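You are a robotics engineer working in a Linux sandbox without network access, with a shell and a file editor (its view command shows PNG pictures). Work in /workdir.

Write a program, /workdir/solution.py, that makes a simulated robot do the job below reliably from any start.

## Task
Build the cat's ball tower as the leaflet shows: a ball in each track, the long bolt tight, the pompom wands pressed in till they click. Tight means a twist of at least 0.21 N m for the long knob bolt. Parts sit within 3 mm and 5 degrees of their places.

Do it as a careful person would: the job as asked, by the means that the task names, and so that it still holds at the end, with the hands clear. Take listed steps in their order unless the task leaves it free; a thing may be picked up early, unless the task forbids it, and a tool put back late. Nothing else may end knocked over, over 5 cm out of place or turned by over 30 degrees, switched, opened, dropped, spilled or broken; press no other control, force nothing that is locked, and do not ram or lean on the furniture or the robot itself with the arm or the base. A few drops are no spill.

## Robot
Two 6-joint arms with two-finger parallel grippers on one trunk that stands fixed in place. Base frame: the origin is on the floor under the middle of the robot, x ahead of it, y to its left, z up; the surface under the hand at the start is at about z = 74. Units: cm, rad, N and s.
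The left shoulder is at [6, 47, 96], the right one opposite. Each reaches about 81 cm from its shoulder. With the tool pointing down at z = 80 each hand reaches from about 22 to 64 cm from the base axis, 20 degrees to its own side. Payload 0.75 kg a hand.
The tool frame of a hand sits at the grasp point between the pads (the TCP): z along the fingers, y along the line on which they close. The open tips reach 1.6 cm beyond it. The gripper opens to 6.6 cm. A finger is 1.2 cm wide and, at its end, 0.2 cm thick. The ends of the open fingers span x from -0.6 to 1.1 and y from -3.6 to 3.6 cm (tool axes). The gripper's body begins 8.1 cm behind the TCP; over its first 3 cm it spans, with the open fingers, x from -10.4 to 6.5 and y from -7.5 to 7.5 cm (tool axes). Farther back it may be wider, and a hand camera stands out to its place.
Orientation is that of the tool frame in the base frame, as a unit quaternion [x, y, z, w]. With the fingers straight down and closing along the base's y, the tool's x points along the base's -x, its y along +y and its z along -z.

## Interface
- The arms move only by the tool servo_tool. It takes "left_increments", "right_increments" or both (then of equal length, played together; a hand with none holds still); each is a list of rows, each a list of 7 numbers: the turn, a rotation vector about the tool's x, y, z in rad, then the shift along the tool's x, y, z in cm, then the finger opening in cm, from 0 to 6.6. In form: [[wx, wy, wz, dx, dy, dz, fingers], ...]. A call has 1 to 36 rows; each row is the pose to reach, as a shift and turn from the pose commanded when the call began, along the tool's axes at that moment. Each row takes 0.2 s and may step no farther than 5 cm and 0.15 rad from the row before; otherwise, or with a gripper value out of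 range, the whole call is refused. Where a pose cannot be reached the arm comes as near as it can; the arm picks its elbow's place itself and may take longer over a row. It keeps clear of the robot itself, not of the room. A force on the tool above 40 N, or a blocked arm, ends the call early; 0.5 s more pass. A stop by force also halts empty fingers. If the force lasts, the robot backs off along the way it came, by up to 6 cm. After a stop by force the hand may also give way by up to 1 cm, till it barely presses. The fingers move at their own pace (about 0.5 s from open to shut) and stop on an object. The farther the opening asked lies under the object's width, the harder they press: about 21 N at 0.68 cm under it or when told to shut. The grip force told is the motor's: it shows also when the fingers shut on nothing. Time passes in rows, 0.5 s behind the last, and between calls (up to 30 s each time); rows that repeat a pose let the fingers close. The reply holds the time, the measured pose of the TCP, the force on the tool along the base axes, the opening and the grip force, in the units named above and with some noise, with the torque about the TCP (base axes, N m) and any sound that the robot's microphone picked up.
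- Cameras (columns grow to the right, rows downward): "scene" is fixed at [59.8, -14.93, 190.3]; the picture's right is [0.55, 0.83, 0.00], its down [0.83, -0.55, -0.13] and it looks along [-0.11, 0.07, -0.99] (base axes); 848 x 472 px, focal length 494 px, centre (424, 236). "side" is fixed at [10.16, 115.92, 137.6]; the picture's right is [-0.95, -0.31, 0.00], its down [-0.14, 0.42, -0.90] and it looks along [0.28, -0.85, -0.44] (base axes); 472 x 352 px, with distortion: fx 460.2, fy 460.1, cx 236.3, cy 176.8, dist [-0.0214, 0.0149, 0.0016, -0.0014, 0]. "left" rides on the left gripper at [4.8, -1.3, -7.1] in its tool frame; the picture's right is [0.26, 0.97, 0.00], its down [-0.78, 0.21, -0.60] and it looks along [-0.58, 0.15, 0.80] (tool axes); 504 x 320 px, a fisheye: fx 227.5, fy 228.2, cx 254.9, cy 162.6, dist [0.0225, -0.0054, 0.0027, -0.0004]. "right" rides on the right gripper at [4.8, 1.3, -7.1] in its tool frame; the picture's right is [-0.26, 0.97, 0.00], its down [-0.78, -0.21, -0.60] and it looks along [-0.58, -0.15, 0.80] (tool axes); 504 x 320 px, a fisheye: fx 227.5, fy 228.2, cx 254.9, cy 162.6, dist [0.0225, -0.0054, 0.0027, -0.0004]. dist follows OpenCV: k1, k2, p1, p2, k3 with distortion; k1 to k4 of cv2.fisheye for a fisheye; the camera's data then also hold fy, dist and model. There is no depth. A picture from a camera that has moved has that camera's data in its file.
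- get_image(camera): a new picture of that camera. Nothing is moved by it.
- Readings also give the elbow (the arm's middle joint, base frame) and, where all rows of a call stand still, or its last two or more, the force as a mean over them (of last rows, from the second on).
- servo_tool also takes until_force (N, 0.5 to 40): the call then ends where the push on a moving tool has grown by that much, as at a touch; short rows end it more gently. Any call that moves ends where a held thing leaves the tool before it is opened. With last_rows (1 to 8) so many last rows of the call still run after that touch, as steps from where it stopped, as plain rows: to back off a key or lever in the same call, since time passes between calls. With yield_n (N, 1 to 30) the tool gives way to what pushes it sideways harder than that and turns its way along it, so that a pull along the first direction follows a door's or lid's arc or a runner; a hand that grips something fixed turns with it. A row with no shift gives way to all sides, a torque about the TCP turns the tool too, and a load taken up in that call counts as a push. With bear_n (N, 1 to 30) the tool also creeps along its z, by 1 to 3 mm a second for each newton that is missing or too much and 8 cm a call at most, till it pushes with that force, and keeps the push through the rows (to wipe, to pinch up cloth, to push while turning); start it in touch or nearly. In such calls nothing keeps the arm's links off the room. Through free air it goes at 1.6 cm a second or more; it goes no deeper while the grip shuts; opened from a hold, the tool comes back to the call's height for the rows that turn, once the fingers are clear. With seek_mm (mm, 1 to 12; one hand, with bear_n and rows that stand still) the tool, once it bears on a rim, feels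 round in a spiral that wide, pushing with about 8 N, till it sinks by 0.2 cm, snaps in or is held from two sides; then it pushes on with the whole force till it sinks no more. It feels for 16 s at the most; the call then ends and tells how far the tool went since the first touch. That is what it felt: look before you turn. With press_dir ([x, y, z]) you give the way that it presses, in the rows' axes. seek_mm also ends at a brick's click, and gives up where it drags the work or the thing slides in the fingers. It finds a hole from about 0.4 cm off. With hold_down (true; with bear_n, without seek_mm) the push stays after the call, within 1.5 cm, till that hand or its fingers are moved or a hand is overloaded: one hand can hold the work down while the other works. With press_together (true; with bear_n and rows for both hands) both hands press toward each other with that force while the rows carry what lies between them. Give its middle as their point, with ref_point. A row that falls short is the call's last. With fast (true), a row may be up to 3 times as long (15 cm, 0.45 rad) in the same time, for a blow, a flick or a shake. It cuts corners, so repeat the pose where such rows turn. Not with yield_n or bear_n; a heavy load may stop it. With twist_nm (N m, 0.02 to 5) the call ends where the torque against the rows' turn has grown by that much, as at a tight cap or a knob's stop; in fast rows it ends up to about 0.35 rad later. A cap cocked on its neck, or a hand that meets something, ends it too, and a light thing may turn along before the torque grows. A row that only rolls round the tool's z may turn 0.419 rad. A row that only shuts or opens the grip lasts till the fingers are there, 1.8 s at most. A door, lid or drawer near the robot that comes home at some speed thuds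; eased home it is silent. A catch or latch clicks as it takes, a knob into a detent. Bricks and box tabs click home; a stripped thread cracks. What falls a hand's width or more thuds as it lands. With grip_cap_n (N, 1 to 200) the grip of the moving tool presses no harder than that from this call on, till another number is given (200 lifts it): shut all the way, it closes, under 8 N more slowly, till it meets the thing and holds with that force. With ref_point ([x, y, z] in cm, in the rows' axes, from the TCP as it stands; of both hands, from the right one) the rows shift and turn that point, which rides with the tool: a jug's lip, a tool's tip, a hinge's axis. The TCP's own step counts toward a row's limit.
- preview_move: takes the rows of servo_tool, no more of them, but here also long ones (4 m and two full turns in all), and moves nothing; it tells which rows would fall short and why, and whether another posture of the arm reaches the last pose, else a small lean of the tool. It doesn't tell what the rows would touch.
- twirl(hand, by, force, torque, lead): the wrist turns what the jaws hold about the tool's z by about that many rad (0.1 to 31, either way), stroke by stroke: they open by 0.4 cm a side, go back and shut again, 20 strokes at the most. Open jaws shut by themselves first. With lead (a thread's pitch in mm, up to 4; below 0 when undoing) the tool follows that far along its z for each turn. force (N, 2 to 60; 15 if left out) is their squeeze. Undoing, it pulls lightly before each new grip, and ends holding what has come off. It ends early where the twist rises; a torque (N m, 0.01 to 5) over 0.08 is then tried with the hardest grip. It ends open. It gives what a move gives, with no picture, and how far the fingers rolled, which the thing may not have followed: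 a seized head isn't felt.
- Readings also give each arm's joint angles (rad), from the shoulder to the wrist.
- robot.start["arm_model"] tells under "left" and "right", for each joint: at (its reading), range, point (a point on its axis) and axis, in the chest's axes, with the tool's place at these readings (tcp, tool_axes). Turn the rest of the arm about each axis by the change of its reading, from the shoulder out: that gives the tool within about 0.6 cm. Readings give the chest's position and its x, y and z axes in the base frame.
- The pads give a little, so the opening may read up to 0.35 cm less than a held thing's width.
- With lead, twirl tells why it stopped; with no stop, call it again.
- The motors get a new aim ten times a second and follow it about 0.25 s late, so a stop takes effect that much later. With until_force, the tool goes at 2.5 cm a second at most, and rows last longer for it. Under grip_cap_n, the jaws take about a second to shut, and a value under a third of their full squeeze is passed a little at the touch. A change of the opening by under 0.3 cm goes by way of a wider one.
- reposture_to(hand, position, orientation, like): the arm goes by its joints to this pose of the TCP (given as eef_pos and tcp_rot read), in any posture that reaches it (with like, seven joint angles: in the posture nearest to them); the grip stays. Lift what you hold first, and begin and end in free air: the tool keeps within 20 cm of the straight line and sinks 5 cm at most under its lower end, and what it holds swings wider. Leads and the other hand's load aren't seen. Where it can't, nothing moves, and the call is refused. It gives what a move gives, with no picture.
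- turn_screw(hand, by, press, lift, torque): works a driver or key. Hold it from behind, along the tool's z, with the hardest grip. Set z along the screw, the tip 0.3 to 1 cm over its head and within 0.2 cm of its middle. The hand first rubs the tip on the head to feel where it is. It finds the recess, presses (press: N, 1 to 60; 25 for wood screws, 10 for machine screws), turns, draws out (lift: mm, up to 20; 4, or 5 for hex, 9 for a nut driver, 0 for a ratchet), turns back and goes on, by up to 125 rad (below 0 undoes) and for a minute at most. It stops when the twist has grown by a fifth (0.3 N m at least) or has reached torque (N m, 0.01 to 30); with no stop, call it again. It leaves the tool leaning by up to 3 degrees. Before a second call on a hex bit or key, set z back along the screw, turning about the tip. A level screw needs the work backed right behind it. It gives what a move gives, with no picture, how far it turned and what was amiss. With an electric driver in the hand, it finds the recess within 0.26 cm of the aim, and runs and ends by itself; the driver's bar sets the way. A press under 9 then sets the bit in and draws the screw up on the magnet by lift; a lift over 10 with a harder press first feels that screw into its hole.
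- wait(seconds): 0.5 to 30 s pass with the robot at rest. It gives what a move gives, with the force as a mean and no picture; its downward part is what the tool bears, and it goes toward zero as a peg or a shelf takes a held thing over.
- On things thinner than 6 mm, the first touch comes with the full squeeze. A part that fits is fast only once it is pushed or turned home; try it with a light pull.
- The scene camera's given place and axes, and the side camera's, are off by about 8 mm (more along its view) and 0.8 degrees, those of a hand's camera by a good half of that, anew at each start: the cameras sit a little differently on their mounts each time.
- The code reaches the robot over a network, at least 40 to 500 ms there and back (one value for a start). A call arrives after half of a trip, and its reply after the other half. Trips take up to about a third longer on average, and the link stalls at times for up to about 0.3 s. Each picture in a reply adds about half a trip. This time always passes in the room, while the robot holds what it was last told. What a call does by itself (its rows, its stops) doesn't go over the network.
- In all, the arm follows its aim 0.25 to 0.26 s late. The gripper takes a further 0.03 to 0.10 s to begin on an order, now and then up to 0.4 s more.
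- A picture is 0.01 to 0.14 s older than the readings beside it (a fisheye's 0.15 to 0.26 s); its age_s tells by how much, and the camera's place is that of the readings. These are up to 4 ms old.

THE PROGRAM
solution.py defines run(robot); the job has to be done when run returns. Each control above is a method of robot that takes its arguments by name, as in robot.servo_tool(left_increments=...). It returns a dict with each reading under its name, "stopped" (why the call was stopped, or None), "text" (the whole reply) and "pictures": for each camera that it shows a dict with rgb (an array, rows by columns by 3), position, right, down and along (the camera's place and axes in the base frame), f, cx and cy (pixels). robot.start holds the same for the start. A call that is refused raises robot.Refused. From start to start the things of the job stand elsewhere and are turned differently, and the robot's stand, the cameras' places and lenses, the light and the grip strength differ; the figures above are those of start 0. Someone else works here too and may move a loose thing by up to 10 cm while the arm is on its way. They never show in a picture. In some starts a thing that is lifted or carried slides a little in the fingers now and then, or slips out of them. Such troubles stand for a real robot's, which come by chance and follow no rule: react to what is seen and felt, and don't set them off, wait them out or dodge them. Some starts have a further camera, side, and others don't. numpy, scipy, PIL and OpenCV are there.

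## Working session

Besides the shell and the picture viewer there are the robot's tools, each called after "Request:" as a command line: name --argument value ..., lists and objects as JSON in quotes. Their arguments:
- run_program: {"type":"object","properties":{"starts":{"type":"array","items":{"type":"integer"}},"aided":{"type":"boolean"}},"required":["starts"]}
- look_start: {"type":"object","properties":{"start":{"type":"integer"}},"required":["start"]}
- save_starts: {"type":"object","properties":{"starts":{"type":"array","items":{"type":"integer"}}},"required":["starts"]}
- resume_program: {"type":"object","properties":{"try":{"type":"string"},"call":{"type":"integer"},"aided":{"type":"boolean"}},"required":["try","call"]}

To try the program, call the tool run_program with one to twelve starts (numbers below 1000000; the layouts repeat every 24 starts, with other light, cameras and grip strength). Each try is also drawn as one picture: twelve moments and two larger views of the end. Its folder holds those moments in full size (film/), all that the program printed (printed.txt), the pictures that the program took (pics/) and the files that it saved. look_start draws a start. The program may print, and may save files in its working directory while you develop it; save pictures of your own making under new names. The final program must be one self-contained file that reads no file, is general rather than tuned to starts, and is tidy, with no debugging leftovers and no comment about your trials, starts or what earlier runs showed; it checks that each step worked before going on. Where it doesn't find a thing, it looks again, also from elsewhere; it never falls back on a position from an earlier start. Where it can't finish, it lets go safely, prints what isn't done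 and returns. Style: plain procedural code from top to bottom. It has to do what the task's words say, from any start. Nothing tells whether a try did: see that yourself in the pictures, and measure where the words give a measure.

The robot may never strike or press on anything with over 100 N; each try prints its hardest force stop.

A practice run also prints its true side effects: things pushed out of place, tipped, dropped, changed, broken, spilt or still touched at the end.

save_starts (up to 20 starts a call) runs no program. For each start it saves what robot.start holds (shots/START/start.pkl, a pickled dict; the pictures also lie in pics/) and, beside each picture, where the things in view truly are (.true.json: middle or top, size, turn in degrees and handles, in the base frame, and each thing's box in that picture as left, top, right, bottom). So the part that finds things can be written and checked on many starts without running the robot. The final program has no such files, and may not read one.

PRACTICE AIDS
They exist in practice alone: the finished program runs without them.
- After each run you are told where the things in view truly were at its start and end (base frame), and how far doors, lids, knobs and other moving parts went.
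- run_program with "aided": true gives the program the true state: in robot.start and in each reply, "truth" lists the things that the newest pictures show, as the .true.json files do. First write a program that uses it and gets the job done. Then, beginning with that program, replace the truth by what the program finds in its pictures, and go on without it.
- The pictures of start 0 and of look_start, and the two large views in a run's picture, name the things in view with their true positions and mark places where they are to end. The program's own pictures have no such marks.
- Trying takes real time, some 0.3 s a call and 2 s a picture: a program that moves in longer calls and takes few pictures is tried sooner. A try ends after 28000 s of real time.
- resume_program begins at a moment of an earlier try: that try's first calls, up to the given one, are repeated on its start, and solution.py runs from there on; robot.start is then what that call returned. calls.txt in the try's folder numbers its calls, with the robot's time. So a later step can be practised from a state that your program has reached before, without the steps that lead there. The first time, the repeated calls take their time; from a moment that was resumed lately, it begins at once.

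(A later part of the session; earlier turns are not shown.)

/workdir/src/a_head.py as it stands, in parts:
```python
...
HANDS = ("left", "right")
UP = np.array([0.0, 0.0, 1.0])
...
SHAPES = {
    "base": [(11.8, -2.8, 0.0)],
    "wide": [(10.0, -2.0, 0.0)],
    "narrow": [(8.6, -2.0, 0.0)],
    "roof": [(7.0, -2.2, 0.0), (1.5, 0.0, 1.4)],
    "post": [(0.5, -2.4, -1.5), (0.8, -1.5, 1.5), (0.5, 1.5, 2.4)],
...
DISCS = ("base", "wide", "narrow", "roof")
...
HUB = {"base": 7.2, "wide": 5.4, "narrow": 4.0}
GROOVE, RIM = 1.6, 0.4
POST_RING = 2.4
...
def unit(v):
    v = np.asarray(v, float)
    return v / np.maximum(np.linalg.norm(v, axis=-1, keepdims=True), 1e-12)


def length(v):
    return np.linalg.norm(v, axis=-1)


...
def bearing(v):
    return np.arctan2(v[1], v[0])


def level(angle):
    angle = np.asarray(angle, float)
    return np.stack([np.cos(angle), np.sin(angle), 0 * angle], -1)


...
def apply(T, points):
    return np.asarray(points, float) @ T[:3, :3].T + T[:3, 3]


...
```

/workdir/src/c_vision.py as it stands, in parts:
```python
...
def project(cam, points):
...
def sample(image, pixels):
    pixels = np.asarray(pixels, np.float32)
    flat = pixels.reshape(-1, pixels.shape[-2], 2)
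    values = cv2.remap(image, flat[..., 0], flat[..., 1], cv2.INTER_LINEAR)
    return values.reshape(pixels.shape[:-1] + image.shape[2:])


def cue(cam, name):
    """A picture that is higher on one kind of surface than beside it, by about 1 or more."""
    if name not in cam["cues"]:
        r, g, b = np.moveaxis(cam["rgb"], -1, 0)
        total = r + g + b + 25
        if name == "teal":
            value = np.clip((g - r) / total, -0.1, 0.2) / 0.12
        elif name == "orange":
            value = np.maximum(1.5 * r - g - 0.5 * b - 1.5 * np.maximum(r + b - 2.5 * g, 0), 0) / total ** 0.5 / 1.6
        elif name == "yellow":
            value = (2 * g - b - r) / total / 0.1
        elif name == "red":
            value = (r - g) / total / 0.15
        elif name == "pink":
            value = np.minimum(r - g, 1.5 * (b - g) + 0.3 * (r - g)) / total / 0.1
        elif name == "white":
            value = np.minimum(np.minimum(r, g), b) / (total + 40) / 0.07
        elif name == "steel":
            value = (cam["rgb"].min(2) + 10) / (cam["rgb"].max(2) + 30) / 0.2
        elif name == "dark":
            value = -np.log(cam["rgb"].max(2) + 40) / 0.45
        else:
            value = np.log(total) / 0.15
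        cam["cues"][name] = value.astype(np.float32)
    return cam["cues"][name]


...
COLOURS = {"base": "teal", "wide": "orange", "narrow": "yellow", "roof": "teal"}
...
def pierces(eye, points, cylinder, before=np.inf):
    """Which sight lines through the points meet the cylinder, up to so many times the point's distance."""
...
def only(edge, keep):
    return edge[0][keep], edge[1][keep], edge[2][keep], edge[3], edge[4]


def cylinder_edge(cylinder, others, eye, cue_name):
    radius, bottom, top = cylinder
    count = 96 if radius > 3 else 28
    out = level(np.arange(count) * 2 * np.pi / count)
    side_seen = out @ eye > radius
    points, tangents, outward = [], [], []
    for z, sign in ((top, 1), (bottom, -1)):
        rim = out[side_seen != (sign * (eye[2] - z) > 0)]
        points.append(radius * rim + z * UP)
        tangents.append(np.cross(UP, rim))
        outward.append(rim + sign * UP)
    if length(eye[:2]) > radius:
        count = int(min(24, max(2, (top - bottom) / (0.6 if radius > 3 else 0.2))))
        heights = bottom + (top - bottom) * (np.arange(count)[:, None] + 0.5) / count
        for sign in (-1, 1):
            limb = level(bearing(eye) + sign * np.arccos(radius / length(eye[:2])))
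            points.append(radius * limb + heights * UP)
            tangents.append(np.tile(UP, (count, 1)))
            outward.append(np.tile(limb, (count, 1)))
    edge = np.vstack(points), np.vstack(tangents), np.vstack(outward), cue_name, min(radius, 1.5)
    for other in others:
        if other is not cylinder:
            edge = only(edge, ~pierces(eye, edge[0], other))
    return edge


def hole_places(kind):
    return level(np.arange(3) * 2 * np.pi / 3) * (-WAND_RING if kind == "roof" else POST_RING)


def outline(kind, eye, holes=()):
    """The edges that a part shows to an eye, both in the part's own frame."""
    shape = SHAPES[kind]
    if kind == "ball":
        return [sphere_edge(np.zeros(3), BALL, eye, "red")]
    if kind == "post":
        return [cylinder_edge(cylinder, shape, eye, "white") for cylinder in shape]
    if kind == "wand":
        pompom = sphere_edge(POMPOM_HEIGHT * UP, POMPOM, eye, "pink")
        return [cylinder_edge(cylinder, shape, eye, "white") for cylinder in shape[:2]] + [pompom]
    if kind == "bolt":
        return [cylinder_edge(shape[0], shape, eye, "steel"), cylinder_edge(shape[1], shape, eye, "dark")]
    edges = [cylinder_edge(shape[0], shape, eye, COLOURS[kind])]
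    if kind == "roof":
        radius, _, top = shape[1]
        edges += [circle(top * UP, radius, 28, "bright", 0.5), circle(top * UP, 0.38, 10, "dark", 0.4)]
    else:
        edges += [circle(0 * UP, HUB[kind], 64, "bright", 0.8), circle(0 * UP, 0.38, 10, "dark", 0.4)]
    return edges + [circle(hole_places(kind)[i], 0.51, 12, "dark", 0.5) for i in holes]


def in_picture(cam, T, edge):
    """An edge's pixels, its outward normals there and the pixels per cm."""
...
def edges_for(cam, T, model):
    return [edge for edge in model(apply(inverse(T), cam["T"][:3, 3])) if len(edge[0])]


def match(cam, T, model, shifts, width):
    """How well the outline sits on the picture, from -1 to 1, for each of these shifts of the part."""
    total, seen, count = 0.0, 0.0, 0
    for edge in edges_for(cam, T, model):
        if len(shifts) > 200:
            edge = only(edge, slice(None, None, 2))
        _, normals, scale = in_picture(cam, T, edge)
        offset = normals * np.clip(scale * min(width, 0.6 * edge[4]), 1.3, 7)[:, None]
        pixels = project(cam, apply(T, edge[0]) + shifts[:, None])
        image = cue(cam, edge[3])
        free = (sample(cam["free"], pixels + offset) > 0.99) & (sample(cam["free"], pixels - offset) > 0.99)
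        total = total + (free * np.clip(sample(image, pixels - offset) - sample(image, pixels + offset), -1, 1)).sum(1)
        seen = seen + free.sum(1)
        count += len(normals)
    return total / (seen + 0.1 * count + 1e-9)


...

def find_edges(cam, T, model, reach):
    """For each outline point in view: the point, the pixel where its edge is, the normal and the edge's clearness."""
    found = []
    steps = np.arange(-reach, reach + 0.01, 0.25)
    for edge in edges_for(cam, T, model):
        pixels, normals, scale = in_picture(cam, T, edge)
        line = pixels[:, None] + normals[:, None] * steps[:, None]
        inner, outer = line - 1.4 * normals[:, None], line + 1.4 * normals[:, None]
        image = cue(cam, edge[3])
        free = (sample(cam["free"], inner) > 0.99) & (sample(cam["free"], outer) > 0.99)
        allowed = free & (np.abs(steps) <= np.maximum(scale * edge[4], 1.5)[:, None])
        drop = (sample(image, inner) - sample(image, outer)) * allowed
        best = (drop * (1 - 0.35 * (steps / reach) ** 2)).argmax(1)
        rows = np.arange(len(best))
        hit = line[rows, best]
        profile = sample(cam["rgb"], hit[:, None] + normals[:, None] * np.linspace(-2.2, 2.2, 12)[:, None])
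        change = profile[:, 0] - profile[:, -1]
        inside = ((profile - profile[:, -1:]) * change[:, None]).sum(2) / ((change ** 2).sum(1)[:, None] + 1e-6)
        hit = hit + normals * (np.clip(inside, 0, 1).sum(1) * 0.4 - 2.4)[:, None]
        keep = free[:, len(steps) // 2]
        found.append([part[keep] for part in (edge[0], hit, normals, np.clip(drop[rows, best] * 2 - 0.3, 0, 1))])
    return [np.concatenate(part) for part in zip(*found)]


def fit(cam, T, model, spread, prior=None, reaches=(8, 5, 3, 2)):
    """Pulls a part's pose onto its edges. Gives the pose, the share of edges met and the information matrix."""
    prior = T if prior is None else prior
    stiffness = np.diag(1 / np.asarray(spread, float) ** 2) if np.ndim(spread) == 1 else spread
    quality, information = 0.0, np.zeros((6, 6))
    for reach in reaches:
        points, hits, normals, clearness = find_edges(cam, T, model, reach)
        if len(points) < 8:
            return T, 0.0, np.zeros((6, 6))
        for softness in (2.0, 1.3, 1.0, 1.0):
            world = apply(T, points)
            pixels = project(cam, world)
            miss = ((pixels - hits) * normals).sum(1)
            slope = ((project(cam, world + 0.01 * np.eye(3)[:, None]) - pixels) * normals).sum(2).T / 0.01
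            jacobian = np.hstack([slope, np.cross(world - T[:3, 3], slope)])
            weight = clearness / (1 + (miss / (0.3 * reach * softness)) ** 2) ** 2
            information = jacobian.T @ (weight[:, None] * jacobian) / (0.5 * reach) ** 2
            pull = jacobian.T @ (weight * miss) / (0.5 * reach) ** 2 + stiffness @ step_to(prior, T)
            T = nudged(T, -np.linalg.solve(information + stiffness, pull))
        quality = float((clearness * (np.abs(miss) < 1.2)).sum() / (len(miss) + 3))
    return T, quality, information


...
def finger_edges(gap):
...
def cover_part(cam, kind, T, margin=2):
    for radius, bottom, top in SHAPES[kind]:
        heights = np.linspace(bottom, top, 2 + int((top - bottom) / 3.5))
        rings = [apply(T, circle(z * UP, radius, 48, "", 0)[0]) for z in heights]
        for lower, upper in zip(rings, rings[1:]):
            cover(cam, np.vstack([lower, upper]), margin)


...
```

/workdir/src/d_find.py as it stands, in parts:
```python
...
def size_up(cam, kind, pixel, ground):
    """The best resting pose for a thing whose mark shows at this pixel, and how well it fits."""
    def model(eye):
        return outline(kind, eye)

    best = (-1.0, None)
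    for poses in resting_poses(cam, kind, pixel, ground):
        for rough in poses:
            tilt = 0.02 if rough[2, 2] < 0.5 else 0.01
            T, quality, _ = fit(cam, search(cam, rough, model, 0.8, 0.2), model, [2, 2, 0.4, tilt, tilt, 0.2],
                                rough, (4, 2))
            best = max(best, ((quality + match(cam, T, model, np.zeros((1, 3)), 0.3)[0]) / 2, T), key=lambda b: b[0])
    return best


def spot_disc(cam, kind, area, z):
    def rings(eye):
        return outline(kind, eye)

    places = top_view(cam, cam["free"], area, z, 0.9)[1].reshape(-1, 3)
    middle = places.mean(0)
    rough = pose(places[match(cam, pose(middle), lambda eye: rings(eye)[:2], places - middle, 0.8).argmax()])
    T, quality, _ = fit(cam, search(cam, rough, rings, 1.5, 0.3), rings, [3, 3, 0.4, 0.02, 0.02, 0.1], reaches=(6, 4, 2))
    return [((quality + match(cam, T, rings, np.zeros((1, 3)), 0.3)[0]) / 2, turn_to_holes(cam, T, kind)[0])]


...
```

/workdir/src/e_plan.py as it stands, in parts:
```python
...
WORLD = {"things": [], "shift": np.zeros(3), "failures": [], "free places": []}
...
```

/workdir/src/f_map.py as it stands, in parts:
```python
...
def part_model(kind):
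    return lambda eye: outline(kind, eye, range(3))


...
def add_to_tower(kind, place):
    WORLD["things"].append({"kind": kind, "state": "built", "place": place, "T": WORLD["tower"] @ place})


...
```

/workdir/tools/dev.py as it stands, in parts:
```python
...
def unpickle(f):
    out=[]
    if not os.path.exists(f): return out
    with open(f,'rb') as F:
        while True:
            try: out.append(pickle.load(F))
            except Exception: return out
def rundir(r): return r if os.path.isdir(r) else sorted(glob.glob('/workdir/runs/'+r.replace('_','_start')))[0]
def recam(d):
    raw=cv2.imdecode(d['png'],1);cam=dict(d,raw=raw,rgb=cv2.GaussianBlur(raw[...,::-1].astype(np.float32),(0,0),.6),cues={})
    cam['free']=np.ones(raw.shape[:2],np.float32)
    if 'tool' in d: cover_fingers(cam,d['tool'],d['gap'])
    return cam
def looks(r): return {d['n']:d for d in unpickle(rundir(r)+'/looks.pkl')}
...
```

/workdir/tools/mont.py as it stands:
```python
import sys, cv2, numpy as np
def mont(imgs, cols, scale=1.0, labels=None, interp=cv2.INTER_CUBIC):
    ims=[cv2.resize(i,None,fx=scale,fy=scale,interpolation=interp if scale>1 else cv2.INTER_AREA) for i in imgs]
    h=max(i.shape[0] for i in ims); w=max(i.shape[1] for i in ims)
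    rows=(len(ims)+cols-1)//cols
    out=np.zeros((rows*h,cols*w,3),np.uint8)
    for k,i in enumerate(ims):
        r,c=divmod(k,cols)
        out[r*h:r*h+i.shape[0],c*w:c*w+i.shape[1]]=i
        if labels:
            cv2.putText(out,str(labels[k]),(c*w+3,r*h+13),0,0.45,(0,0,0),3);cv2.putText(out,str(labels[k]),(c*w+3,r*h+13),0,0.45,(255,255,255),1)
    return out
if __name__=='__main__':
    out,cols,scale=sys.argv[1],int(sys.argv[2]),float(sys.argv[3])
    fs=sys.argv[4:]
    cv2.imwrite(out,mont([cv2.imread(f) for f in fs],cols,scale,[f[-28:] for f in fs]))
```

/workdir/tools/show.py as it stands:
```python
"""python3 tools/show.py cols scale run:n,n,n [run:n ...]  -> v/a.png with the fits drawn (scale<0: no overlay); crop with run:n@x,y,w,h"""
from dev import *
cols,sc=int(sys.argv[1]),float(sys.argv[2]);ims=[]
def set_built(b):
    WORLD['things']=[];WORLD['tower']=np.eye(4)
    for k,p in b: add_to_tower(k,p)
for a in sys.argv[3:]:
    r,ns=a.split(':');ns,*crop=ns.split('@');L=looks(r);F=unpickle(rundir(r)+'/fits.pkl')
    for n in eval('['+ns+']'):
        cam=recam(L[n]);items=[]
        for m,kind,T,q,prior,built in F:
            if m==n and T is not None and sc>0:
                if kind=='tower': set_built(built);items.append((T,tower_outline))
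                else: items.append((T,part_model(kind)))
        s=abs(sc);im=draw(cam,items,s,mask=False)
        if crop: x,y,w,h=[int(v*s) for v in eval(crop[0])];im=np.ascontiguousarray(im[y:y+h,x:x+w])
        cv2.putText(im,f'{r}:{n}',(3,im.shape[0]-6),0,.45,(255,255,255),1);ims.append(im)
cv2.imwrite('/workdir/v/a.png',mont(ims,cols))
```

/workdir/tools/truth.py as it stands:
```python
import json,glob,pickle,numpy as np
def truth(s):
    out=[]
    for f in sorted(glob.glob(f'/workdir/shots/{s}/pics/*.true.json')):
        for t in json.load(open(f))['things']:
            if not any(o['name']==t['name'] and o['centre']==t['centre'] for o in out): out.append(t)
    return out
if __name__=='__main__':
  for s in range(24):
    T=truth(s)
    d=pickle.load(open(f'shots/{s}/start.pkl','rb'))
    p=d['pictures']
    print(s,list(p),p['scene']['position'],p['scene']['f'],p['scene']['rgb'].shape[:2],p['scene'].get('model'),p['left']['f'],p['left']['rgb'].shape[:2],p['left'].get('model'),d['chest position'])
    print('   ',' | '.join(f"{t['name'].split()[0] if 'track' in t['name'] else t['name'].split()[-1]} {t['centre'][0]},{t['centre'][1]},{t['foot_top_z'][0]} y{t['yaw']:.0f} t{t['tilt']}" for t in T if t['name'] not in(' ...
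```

View /workdir/v/a.png

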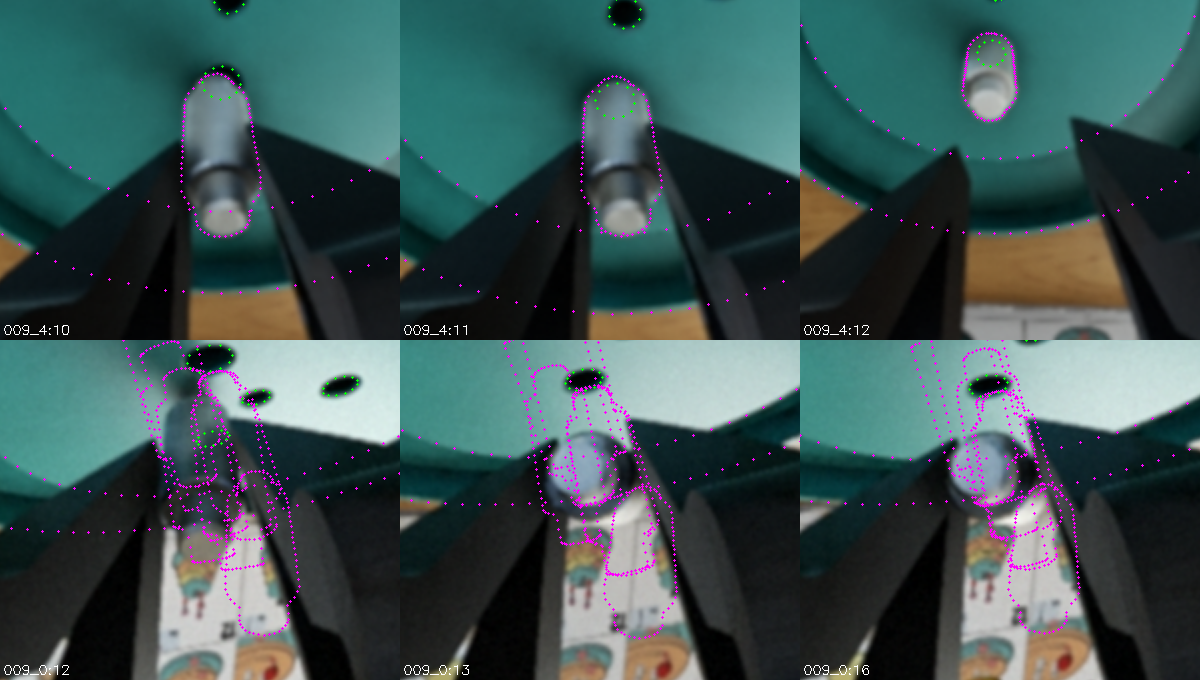

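```bash
cd /workdir && grep -E "part wide|crept wide|bore wide|view|grip|gap wide" runs/009_start18/log.txt | awk -F'[][ ]' '$2>140 && $2<235' | cut -c1-190; grep -E "look" runs/009_start18/log.txt | awk -F'[][ ]' '$2>140 && $2<200' | tr '\n' ' '; for s in 0 10 6 3 12; do grep look runs/009_start$s/log.txt | grep -v scene| tail -1; done
```

```text
[154 213s] gap wide 0.22
[156 215s]   grip [-1.81  9.59 -0.74] [-0.37 -0.02 -0.93]
[158 218s]   grip [-1.78  9.61 -0.71] [-0.37 -0.02 -0.93]
[168 230s] gap wide 0.22
[171 234s]   grip [ 1.67 -9.62 -1.  ] [ 0.01  0.03 -1.  ]
[173 241s] view 7.15 [-14.24  22.87  18.36]
[177 247s]    part wide foot [-0.88 -1.22  6.73] axis [ 0.11 -2.26] yaw 1.46 F [ 1.6 -0.5  3.4] TRUE [-0.8 -1.1  9.5] yaw 2.0 tilt 1 base [52.5, -26.0, 75.4]
[180 251s]    part wide foot [-0.18  0.24  5.06] axis [-0.47  1.79] yaw 0.57 F [ 1.3 -0.7  3.1] TRUE [0.  0.1 7.3] yaw 1.0 tilt 1 base [52.5, -26.0, 75.4]
[182 254s]    crept wide foot [ 0.13 -0.    3.7 ] axis [-0.67 -0.17] yaw -0.03 F [2.2 1.4 5. ]
[183 256s]    bore wide foot [0.18 0.01 3.51] axis [-0.77 -0.29] yaw -0.15 F [1.9 0.5 7.2]
[184 256s]    part wide foot [0.12 0.07 4.24] axis [ 0.47 -3.08] yaw 0.3 F [1.9 0.5 7.2] TRUE [ 0.3 -0.2  6.4] yaw 0.0 tilt 5 base [52.5, -26.0, 75.4]
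[187 260s]    part wide foot [0.03 0.24 4.21] axis [-0.33  1.72] yaw -0.11 F [-1.4 -0.4  4. ] TRUE [ 0.2 -0.1  6.3] yaw 0.0 tilt 0 base [52.5, -26.0, 75.4]
[192 264s]    crept wide foot [0.19 0.13 3.88] axis [-0.79  1.69] yaw 0.12 F [0.8 1.  6.7]
[193 266s]    bore wide foot [0.06 0.07 3.6 ] axis [-0.79  1.69] yaw 0.12 F [4.5 1.6 5.6]
[194 266s]    part wide foot [0.09 0.07 4.27] axis [-0.32 -2.16] yaw -0.94 F [4.5 1.6 5.6] TRUE [ 0.3 -0.2  6.4] yaw 0.0 tilt 4 base [52.5, -26.0, 75.4]
[198 271s]    part wide foot [0.15 0.01 4.35] axis [1.18 2.21] yaw 0.7 F [-8.4 -2.4  3.1] TRUE [ 0.3 -0.3  6.3] yaw 1.0 tilt 1 base [52.5, -26.0, 75.4]
[203 277s]    crept wide foot [ 0.1  -0.05  4.04] axis [-1.51 -0.4 ] yaw 0.11 F [8.7 2.8 3.5]
[204 279s]    bore wide foot [-0.13 -0.07  3.45] axis [-1.06 -0.26] yaw -0.24 F [-3.1  0.2  5.4]
[205 279s]    part wide foot [-0.11 -0.34  4.07] axis [-1.42 -7.66] yaw -0.67 F [-3.1  0.2  5.4] TRUE [-0.  -0.6  6.5] yaw 0.0 tilt 8 base [52.5, -26.0, 75.4]
[208 283s]    part wide foot [-0.18  0.03  4.1 ] axis [-0.18  3.42] yaw 0.69 F [-13.4  -5.    2.5] TRUE [-0.  -0.1  6.5] yaw 1.0 tilt 3 base [52.5, -26.0, 75.4]
[212 288s]    crept wide foot [ 0.18 -0.07  3.48] axis [-0.28 -0.16] yaw 0.28 F [1.6 1.5 7.9]
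[213 288s]    part wide foot [ 0.14 -0.06  3.98] axis [ 0.26 -2.72] yaw 0.31 F [1.6 1.5 7.9] TRUE [ 0.3 -0.2  6.4] yaw 1.0 tilt 3 base [52.5, -26.0, 75.4]
[216 292s]    part wide foot [ 0.15 -0.03  4.1 ] axis [-0.19  3.34] yaw 0.91 F [-12.2  -4.5   1.9] TRUE [ 0.3 -0.1  6.4] yaw 1.0 tilt 3 base [52.5, -26.0, 75.4]
[220 297s]    crept wide foot [0.14 0.15 4.07] axis [-1.   -0.52] yaw -0.26 F [8.9 0.6 2.6]
[221 299s]    bore wide foot [0.15 0.12 3.54] axis [-1.24 -0.43] yaw -0.37 F [ 2.5 -0.2  6.8]
[222 299s]    part wide foot [0.08 0.13 3.98] axis [-1.51 -2.65] yaw -1.2 F [ 2.5 -0.2  6.8] TRUE [ 0.2 -0.1  6.3] yaw -1.0 tilt 3 base [52.5, -26.0, 75.4]
[225 302s]    part wide foot [0.1  0.19 4.1 ] axis [-0.75  3.73] yaw -0.1 F [-13.2  -4.5   2.6] TRUE [ 0.3 -0.   6.4] yaw 0.0 tilt 3 base [52.5, -26.0, 75.4]
[230 308s]    crept wide foot [ 0.08 -0.1   4.26] axis [-0.94 -0.19] yaw 0.16 F [ 3.1  1.5 -0.2]
[231 310s]    bore wide foot [ 0.01 -0.2   3.6 ] axis [-0.72 -0.17] yaw -0.07 F [-3.3 -0.8  5.8]
[232 310s]    part wide foot [ 0.06 -0.34  4.01] axis [-0.1  -3.65] yaw -0.5 F [-3.3 -0.8  5.8] TRUE [ 0.2 -0.5  6.4] yaw 0.0 tilt 4 base [52.5, -26.0, 75.4]
[141 196s] look 41 scene [142 196s] look 42 scene [144 203s] look 43 left [146 205s] look 44 left [148 207s] look 45 left [156 215s] look 46 left [158 218s] look 47 left [160 222s] look 48 right [163 225s] look 49 right [165 227s] look 50 right [171 234s] look 51 right [175 245s] look 52 left [177 247s] look 53 left [180 251s] look 54 left [184 256s] look 55 left [187 260s] look 56 left [194 266s] look 57 left [198 271s] look 58 left [348 496s] look 99 left
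[161 253s] look 53 left
[224 315s] look 63 left
[189 276s] look 63 left
[158 244s] look 53 left
```

```bash
cd /workdir && python3 tools/show.py 2 1.4 009_18:54,51 009_10:53 009_0:99
```

```text
(no output)
```

View /workdir/v/a.png

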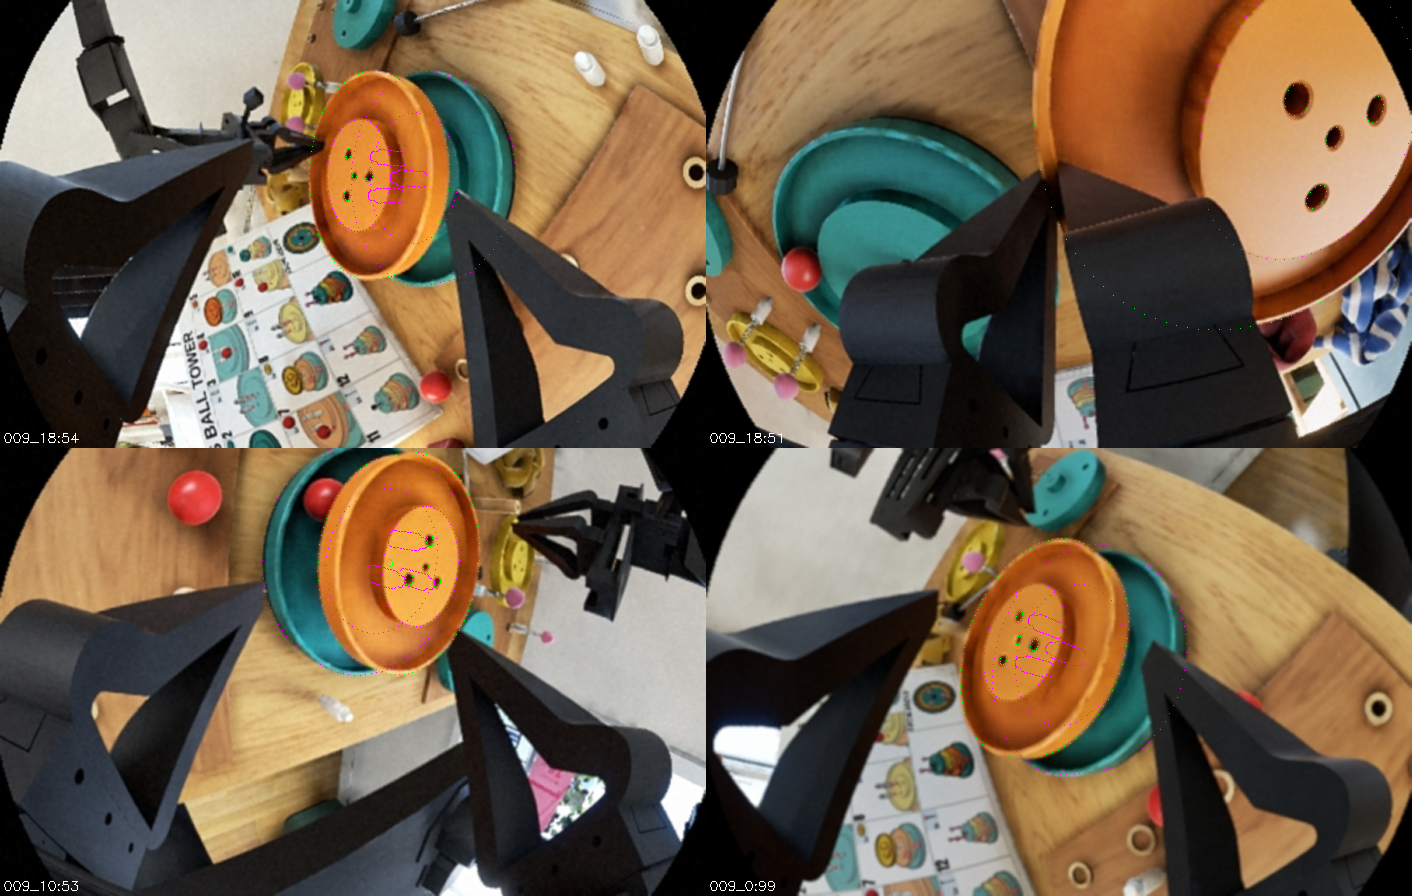

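```bash
cd /workdir
cat > /tmp/t1.py <<'EOF'
import sys; sys.path.insert(0,'/workdir/tools')
from dev import *
st=np.arange(-6,6.01,.25)
for s in (0,1,4,6,10,18,3,12):
    r=f'009_{s}';L=looks(r);F=unpickle(rundir(r)+'/fits.pkl')
    n,k,T,q,_,_=[f for f in F if f[1]=='base'][0];cam=recam(L[n]);raw=cam['raw'].astype(np.float32)
    e=finger_edges(L[n]['gap'])[0];a,b=e[0][0],e[0][-1];P=a+(b-a)*np.linspace(0,1,150)[:,None];e=(P,np.tile(e[1][0],(150,1)),np.tile(e[2][0],(150,1)),e[3],e[4])
    px,no,sc=in_picture(cam,L[n]['tool'],e)
    def prof(px): 
        p=(px[:,None]+no[:,None]*st[:,None]).astype(np.float32);return cv2.remap(raw[...,1],p[...,0],p[...,1],cv2.INTER_LANCZOS4)
    p=prof(px);o=st[np.gradient(p,axis=1).argmax(1)];x=np.arange(150);o=np.polyval(np.polyfit(x,o,2),x);p=prof(px+no*o[:,None])
    good=p[:,-8:].mean(1)>np.median(p[:,-8:].mean(1));m=p[good].mean(0)
    out=[]
    for g in(1,1.6,2.2):
        d=np.gradient(m**g);d=np.maximum(d-.05*d.max(),0);mu=(d*st).sum()/d.sum();sg=np.sqrt((d*(st-mu)**2).sum()/d.sum());out+=[mu,sg,(d*(st-mu)**3).sum()/d.sum()/sg**3]
    print(s,L[n]['hand'],m[4:-4:4].round(0),np.array(out))
EOF
python3 /tmp/t1.py; grep -B3 -A14 "meeting" runs/009_start0/log.txt | grep look | head -8 | tr '\n' ' '
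```

```text
0 right [ 31.  30.  29.  30.  49.  92. 132. 149. 150. 147. 142.] [-0.04  0.88  0.08  0.2   0.85 -0.05  0.41  0.79 -0.11]
1 left [ 28.  29.  29.  27.  30.  81. 131. 127. 122. 122. 121.] [-0.04  0.53 -0.1   0.11  0.49 -0.23  0.22  0.45 -0.3 ]
4 right [ 39.  40.  39.  41.  62. 105. 147. 170. 175. 176. 176.] [0.07 1.   0.12 0.34 1.02 0.51 0.59 1.03 0.96]
6 right [ 21.  20.  19.  20.  42.  90. 123. 124. 120. 119. 123.] [-0.27  1.02  2.4   0.04  1.17  2.63  0.31  1.3   2.55]
10 right [ 23.  23.  23.  21.  42.  99. 150. 163. 161. 161. 161.] [-0.12  0.76  0.02  0.12  0.71 -0.11  0.31  0.65 -0.14]
18 right [ 40.  40.  40.  36.  45. 138. 209. 202. 200. 199. 200.] [-0.14  0.53 -0.04  0.01  0.49 -0.19  0.14  0.45 -0.23]
3 right [ 23.  23.  23.  20.  32. 102. 186. 199. 194. 194. 193.] [ 0.06  0.64 -0.12  0.28  0.58 -0.21  0.44  0.52 -0.22]
12 right [ 17.  16.  14.  32.  74.  93. 100. 106. 106. 112. 118.] [-0.8   1.7   1.8  -0.24  1.95  1.3   0.28  2.11  0.94]
[88 121s] look 23 left [90 128s] look 24 right [93 131s] look 25 right [95 132s] look 26 right [180 254s] look 50 left [182 261s] look 51 right [184 263s] look 52 right [186 264s] look 53 right 
```

```bash
cd /workdir && grep -A1 "look" runs/009_start1/log.txt | grep -B1 "fit post" | grep look | awk '{printf $4" "}'; python3 tools/show.py 4 -2.2 009_0:25,26,24,17 009_1:9,10,14 009_18:12 2>&1 | tail -1;  python3 tools/show.py 4 -2.2 009_0:25,26,24,17@170,40,160,200 009_1:9,10,14@170,40,160,200 009_18:12@170,40,160,200
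```

```text
5 6 7 8 9 10 11 12 13 16 17 18 19 20 21 22 23 24 25 26 27 28 29 30 33 34 35 36 37 38 39 40 41 42 43 44 45 46 47 48 49 50 
```

View /workdir/v/a.png

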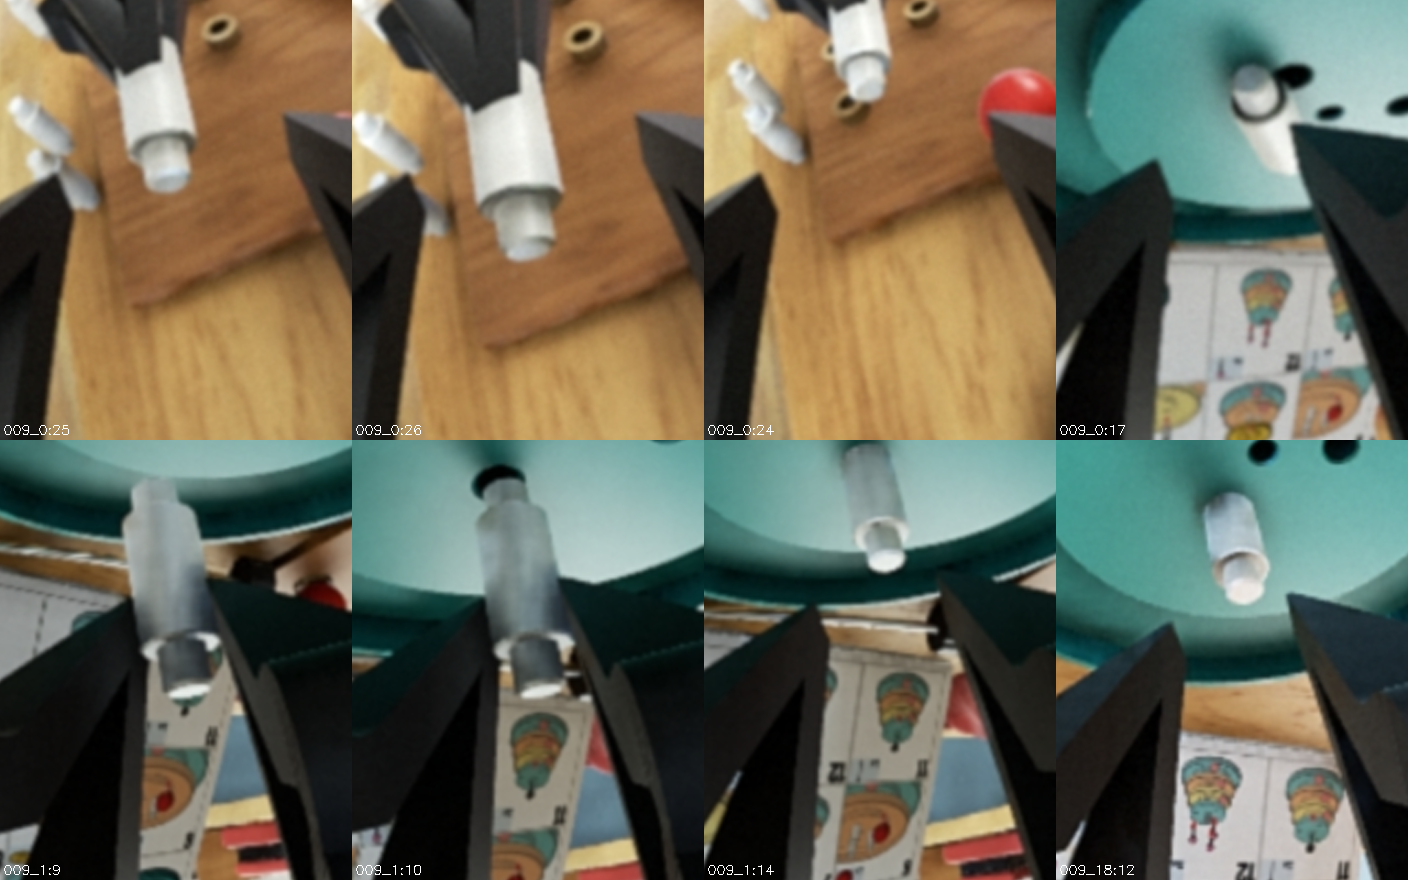

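```bash
cd /workdir && cp -r src /tmp/src_009 && python3 - <<'EOF'
p='/workdir/src/c_vision.py'
s=open(p).read()
a=s.index('def find_edges');b=s.index('def fit(')
s=s[:a]+'''def slopes(cam):
    """How brightness and hue change across and down the picture."""
    if "slopes" not in cam["cues"]:
        colour = cv2.GaussianBlur(cam["rgb"], (0, 0), 0.6) @ np.float32([[0.33, 1.2, 0.4], [0.33, -1.2, 0.4], [0.33, 0, -0.8]])
        cam["cues"]["slopes"] = [cv2.Scharr(colour, cv2.CV_32F, *order, scale=1 / 32) for order in ((1, 0), (0, 1))]
    return cam["cues"]["slopes"]


def find_edges(cam, T, model, reach, lenience):
    """For each outline point in view: the point, the pixel where its edge is, the normal and the edge's clearness.

    An edge that runs the right way but lacks the expected colours counts as much as the lenience says.
    """
    found = []
    steps = np.arange(-reach - 1.5, reach + 1.51, 0.5)
    for edge in edges_for(cam, T, model):
        if edge[3] == "any" and not lenience:
            continue
        pixels, normals, scale = in_picture(cam, T, edge)
        line = pixels[:, None] + normals[:, None] * steps[:, None]
        inner, outer = line - 1.5 * normals[:, None], line + 1.5 * normals[:, None]
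        free = (sample(cam["free"], inner) > 0.99) & (sample(cam["free"], outer) > 0.99)
        (across, down), (nx, ny) = [sample(image, line) for image in slopes(cam)], normals.T[..., None, None]
        steep = ndimage.gaussian_filter1d(length(across * nx + down * ny), 0.8, axis=1)
        straight = np.clip((1.2 * steep - 1.5 * length(down * nx - across * ny)) / (steep + 1.5), 0, 1)
        image = cue(cam, edge[3])
        coloured = np.clip((sample(image, inner) - sample(image, outer)) * 2 - 0.3, 0, 1)
        clearness = straight * np.maximum(coloured, lenience) if lenience else coloured
        clearness = clearness * free * (steep == ndimage.maximum_filter1d(steep, 7, axis=1))
        clearness *= np.abs(steps) <= np.clip(scale * edge[4], 1.5, reach)[:, None]
        best = (clearness * (steep + 1) ** 0.2 * (1 - 0.35 * (steps / reach) ** 2))[:, 1:-1].argmax(1) + 1
        rows = np.arange(len(best))
        before, top, after = (steep[rows, best + k] for k in (-1, 0, 1))
        between_steps = np.clip(0.25 * (after - before) / np.maximum(2 * top - before - after, 1e-6), -0.25, 0.25)
        hit = line[rows, best] + normals * between_steps[:, None]
        found.append([part[free[:, len(steps) // 2]] for part in (edge[0], hit, normals, clearness[rows, best])])
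    return [np.concatenate(part) for part in zip(*found)]


'''+s[b:]
s=s.replace('def fit(cam, T, model, spread, prior=None, reaches=(8, 5, 3, 2)):','def fit(cam, T, model, spread, prior=None, reaches=(8, 5, 3, 2), lenience=0.7):')
s=s.replace('find_edges(cam, T, model, reach)\n','find_edges(cam, T, model, reach, lenience)\n')
s=s.replace('''        else:
            value = np.log(total) / 0.15
''','''        elif name == "bright":
            value = np.log(total) / 0.15
        else:
            value = 0 * total
''')
s=s.replace('''    for edge in edges_for(cam, T, model):
        if len(shifts) > 200:''','''    for edge in edges_for(cam, T, model):
        if edge[3] == "any":
            continue
        if len(shifts) > 200:''')
a=s.index('def cylinder_edge');b=s.index('def hole_places')
s=s[:a]+'''def cylinder_edges(cylinder, others, eye, cue_name):
    """One of a part's cylinders: its share of the part's contour, and its edges inside that contour."""
    radius, bottom, top = cylinder
    count = 96 if radius > 3 else 28
    out = level(np.arange(count) * 2 * np.pi / count)
    side_seen = out @ eye > radius
    pieces = []
    for z, sign in ((top, 1), (bottom, -1)):
        end_seen = sign * (eye[2] - z) > 0
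        rim = out[side_seen | end_seen]
        pieces.append((radius * rim + z * UP, np.cross(UP, rim), rim + sign * UP, (side_seen & end_seen)[side_seen | end_seen]))
    if length(eye[:2]) > radius:
        count = int(min(24, max(2, (top - bottom) / (0.6 if radius > 3 else 0.15))))
        heights = bottom + (top - bottom) * (np.arange(count)[:, None] + 0.5) / count
        for sign in (-1, 1):
            limb = np.tile(level(bearing(eye) + sign * np.arccos(radius / length(eye[:2]))), (count, 1))
            pieces.append((radius * limb + heights * UP, np.tile(UP, (count, 1)), limb, np.zeros(count, bool)))
    points, tangents, outward, inner = (np.concatenate(part) for part in zip(*pieces))
    seen = np.ones(len(points), bool)
    for other in others:
        if other is not cylinder:
            seen &= ~pierces(eye, points, other, 0.999)
            inner |= pierces(eye, points, other)
    return [only((points, tangents, outward, cue_name, min(radius, 1.5)), seen & ~inner),
            only((points, tangents, outward, "any", 0.12), seen & inner)]


'''+s[b:]
s=s.replace('''        return [cylinder_edge(cylinder, shape, eye, "white") for cylinder in shape]
''','''        return [edge for cylinder in shape for edge in cylinder_edges(cylinder, shape, eye, "white")]
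''')
s=s.replace('''        return [cylinder_edge(cylinder, shape, eye, "white") for cylinder in shape[:2]] + [pompom]''','''        return [edge for cylinder in shape[:2] for edge in cylinder_edges(cylinder, shape, eye, "white")] + [pompom]''')
s=s.replace('''[cylinder_edge(shape[0], shape, eye, "steel"), cylinder_edge(shape[1], shape, eye, "dark")]''','''[cylinder_edges(cylinder, shape, eye, name)[0] for cylinder, name in zip(shape, ("steel", "dark"))]''')
s=s.replace('''    edges = [cylinder_edge(shape[0], shape, eye, COLOURS[kind])]''','''    edges = cylinder_edges(shape[0], shape, eye, COLOURS[kind])[:1]''')
open(p,'w').write(s)
p='/workdir/src/d_find.py'
s=open(p).read()
s=s.replace("rough, (4, 2))","rough, (4, 2), 0)").replace("[3, 3, 0.4, 0.02, 0.02, 0.1], reaches=(6, 4, 2))","[3, 3, 0.4, 0.02, 0.02, 0.1], None, (6, 4, 2), 0)")
open(p,'w').write(s)
EOF
sed -i 's/GROOVE, RIM = 1.6, 0.4/GROOVE, RIM = 1.5, 0.4/' src/a_head.py
cat >> tools/dev.py <<'EOF'
def note(*a,**k): pass
keep_fit=keep_look=note_part=note
def set_built(b):
    WORLD['things']=[];WORLD['tower']=np.eye(4)
    for k,p in b: add_to_tower(k,p)
def frames(r):
    """per look: (n, look dict, list of fits, log text after it)"""
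    import re
    L=looks(r);F=unpickle(rundir(r)+'/fits.pkl');parts=re.split(r'\] look (\d+) ',open(rundir(r)+'/log.txt').read());txt=dict(zip(map(int,parts[1::2]),parts[2::2]))
    return [(n,L[n],[f[1:] for f in F if f[0]==n],txt.get(n,'')) for n in L]
EOF
cat > /tmp/t2.py <<'EOF'
import sys; sys.path.insert(0,'/workdir/tools')
from dev import *
# calibrate disc dimensions: per-look pose marginalised
def groups(kind,P):
    R=SHAPES[kind][0][0];r=length(P[:,:2]);out=unit(P*[1,1,0]);G=np.zeros((len(P),8,3))
    rim=r>R-.01;hub=np.abs(r-HUB.get(kind,1.5))<.01;cen=r<.4;hole=~rim&~hub&~cen
    G[rim&(P[:,2]<SHAPES[kind][0][1]+.01),0]=UP;G[hub,1]=out[hub];G[~rim,2]=UP;G[cen,3]=out[cen]
    H=hole_places(kind);c=H[cdist(P,H).argmin(1)];G[hole,4]=unit(c)[hole];G[hole,5]=unit(P-c)[hole];G[hole|cen,6]=UP
    G[rim&(P[:,2]<SHAPES[kind][0][1]+.01),7]=out[rim&(P[:,2]<SHAPES[kind][0][1]+.01)]
    return G
names='bottomz hubr hubz cenr ring holer holez bottomr'
for kind in sys.argv[1].split(','):
  A=np.zeros((8,8));B=np.zeros(8);print(kind,names)
  for r in sys.argv[2:]:
    a=np.zeros((8,8));b=np.zeros(8);Q=[]
    for n,d,F,txt in frames(r):
        if d['hand'] not in HANDS: continue
        f=[f for f in F if (f[0]==kind or kind=='base' and f[0]=='tower' and all(k in('base','post') for k,_ in f[4]) and not any(g[0] in DISCS for g in F) and len(F)>1) and f[2]>.75]
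        if not f: continue
        cam=recam(d);T=f[-1][1]
        for g in F:
            if g[0] in('post','ball'): cover_part(cam,g[0],g[1],4)
        for k,p in f[-1][4] or []:
            if k=='post': cover_part(cam,k,T@p,3)
        T,q,_=fit(cam,T,part_model(kind),[2,2,2,.1,.1,.1],reaches=(4,2,2));Q.append(q)
        P,hits,no,cl=find_edges(cam,T,part_model(kind),3,.7);W=apply(T,P);px=project(cam,W);miss=((px-hits)*no).sum(1)
        sl=((project(cam,W+.01*np.eye(3)[:,None])-px)*no).sum(2).T/.01
        J=np.hstack([sl,np.cross(W-T[:3,3],sl),np.einsum('ngk,nk->ng',groups(kind,P)@T[:3,:3].T,sl)]);w=cl/(1+(miss/1.5)**2)**2
        H=J.T@(w[:,None]*J)+1e-3*np.eye(14);g=J.T@(w*miss);K=H[6:,:6]@np.linalg.inv(H[:6,:6]);a+=H[6:,6:]-K@H[:6,6:];b+=g[6:]-K@g[:6]
    if Q: print(r,len(Q),'q %.2f %.2f'%(min(Q),np.mean(Q)),np.round(-10*np.linalg.solve(a+100*np.eye(8),b),2));A+=a;B+=b
  print('all mm',-10*np.linalg.solve(A+100*np.eye(8),B));print('6',-10*np.linalg.solve(A[:6,:6]+100*np.eye(6),B[:6]))
EOF
python3 /tmp/t2.py base,wide 009_{0,1,4,6,10,18,3,12}
```

```text
base bottomz hubr hubz cenr ring holer holez bottomr
009_0 27 q 0.73 0.83 [-0.   -0.06  0.31 -0.   -0.03  0.11 -0.24 -0.  ]
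009_1 27 q 0.67 0.81 [-0.   -0.06  0.36  0.09  0.01  0.22 -0.32 -0.  ]
009_4 21 q 0.87 0.90 [-0.    0.23 -0.16 -0.09  0.22  0.03 -1.1  -0.  ]
009_6 13 q 0.84 0.90 [-0.    0.07  0.12  0.08  0.1   0.2  -0.79 -0.  ]
009_10 15 q 0.78 0.89 [-0.    0.12  0.19 -0.08  0.12  0.06 -0.55 -0.  ]
009_18 16 q 0.79 0.89 [-0.    0.06  0.27  0.04  0.11  0.2  -0.65 -0.  ]
009_3 19 q 0.67 0.90 [ 0.58  0.11  0.03  0.07  0.15  0.19 -0.65 -0.77]
009_12 13 q 0.80 0.91 [-0.    0.13  0.01  0.15  0.16  0.3  -0.82 -0.  ]
all mm [ 0.62  0.01  0.25  0.02  0.04  0.12 -0.43 -0.81]
6 [ 1.62 -0.03  0.29  0.   -0.06  0.1 ]
wide bottomz hubr hubz cenr ring holer holez bottomr
009_0 14 q 0.67 0.81 [ 1.86 -0.05  1.13 -0.2   0.08 -0.07 -0.45  0.01]
009_6 22 q 0.66 0.82 [ 1.71 -0.07  0.72 -0.02  0.08 -0.02 -0.56 -0.06]
009_10 14 q 0.74 0.81 [ 1.46 -0.1   0.82 -0.14  0.01 -0.01 -0.56 -0.01]
009_18 47 q 0.67 0.80 [ 2.39 -0.16  1.19 -0.04  0.01  0.01 -0.39  0.03]
009_3 14 q 0.70 0.83 [ 1.35 -0.04  0.73 -0.09  0.   -0.03 -0.62 -0.06]
009_12 14 q 0.77 0.85 [ 1.56 -0.16  0.48 -0.06  0.   -0.02 -0.42 -0.04]
all mm [ 2.14 -0.15  1.02 -0.09  0.01 -0.02 -0.47 -0.01]
6 [ 2.26 -0.24  0.85 -0.08  0.01 -0.02]
```

```bash
cd /workdir && python3 tools/show.py 2 -4 009_18:51@200,0,170,110 009_18:51@334,40,170,110 009_18:54@215,40,170,110 009_10:53@200,70,170,110
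```

```text
(no output)
```

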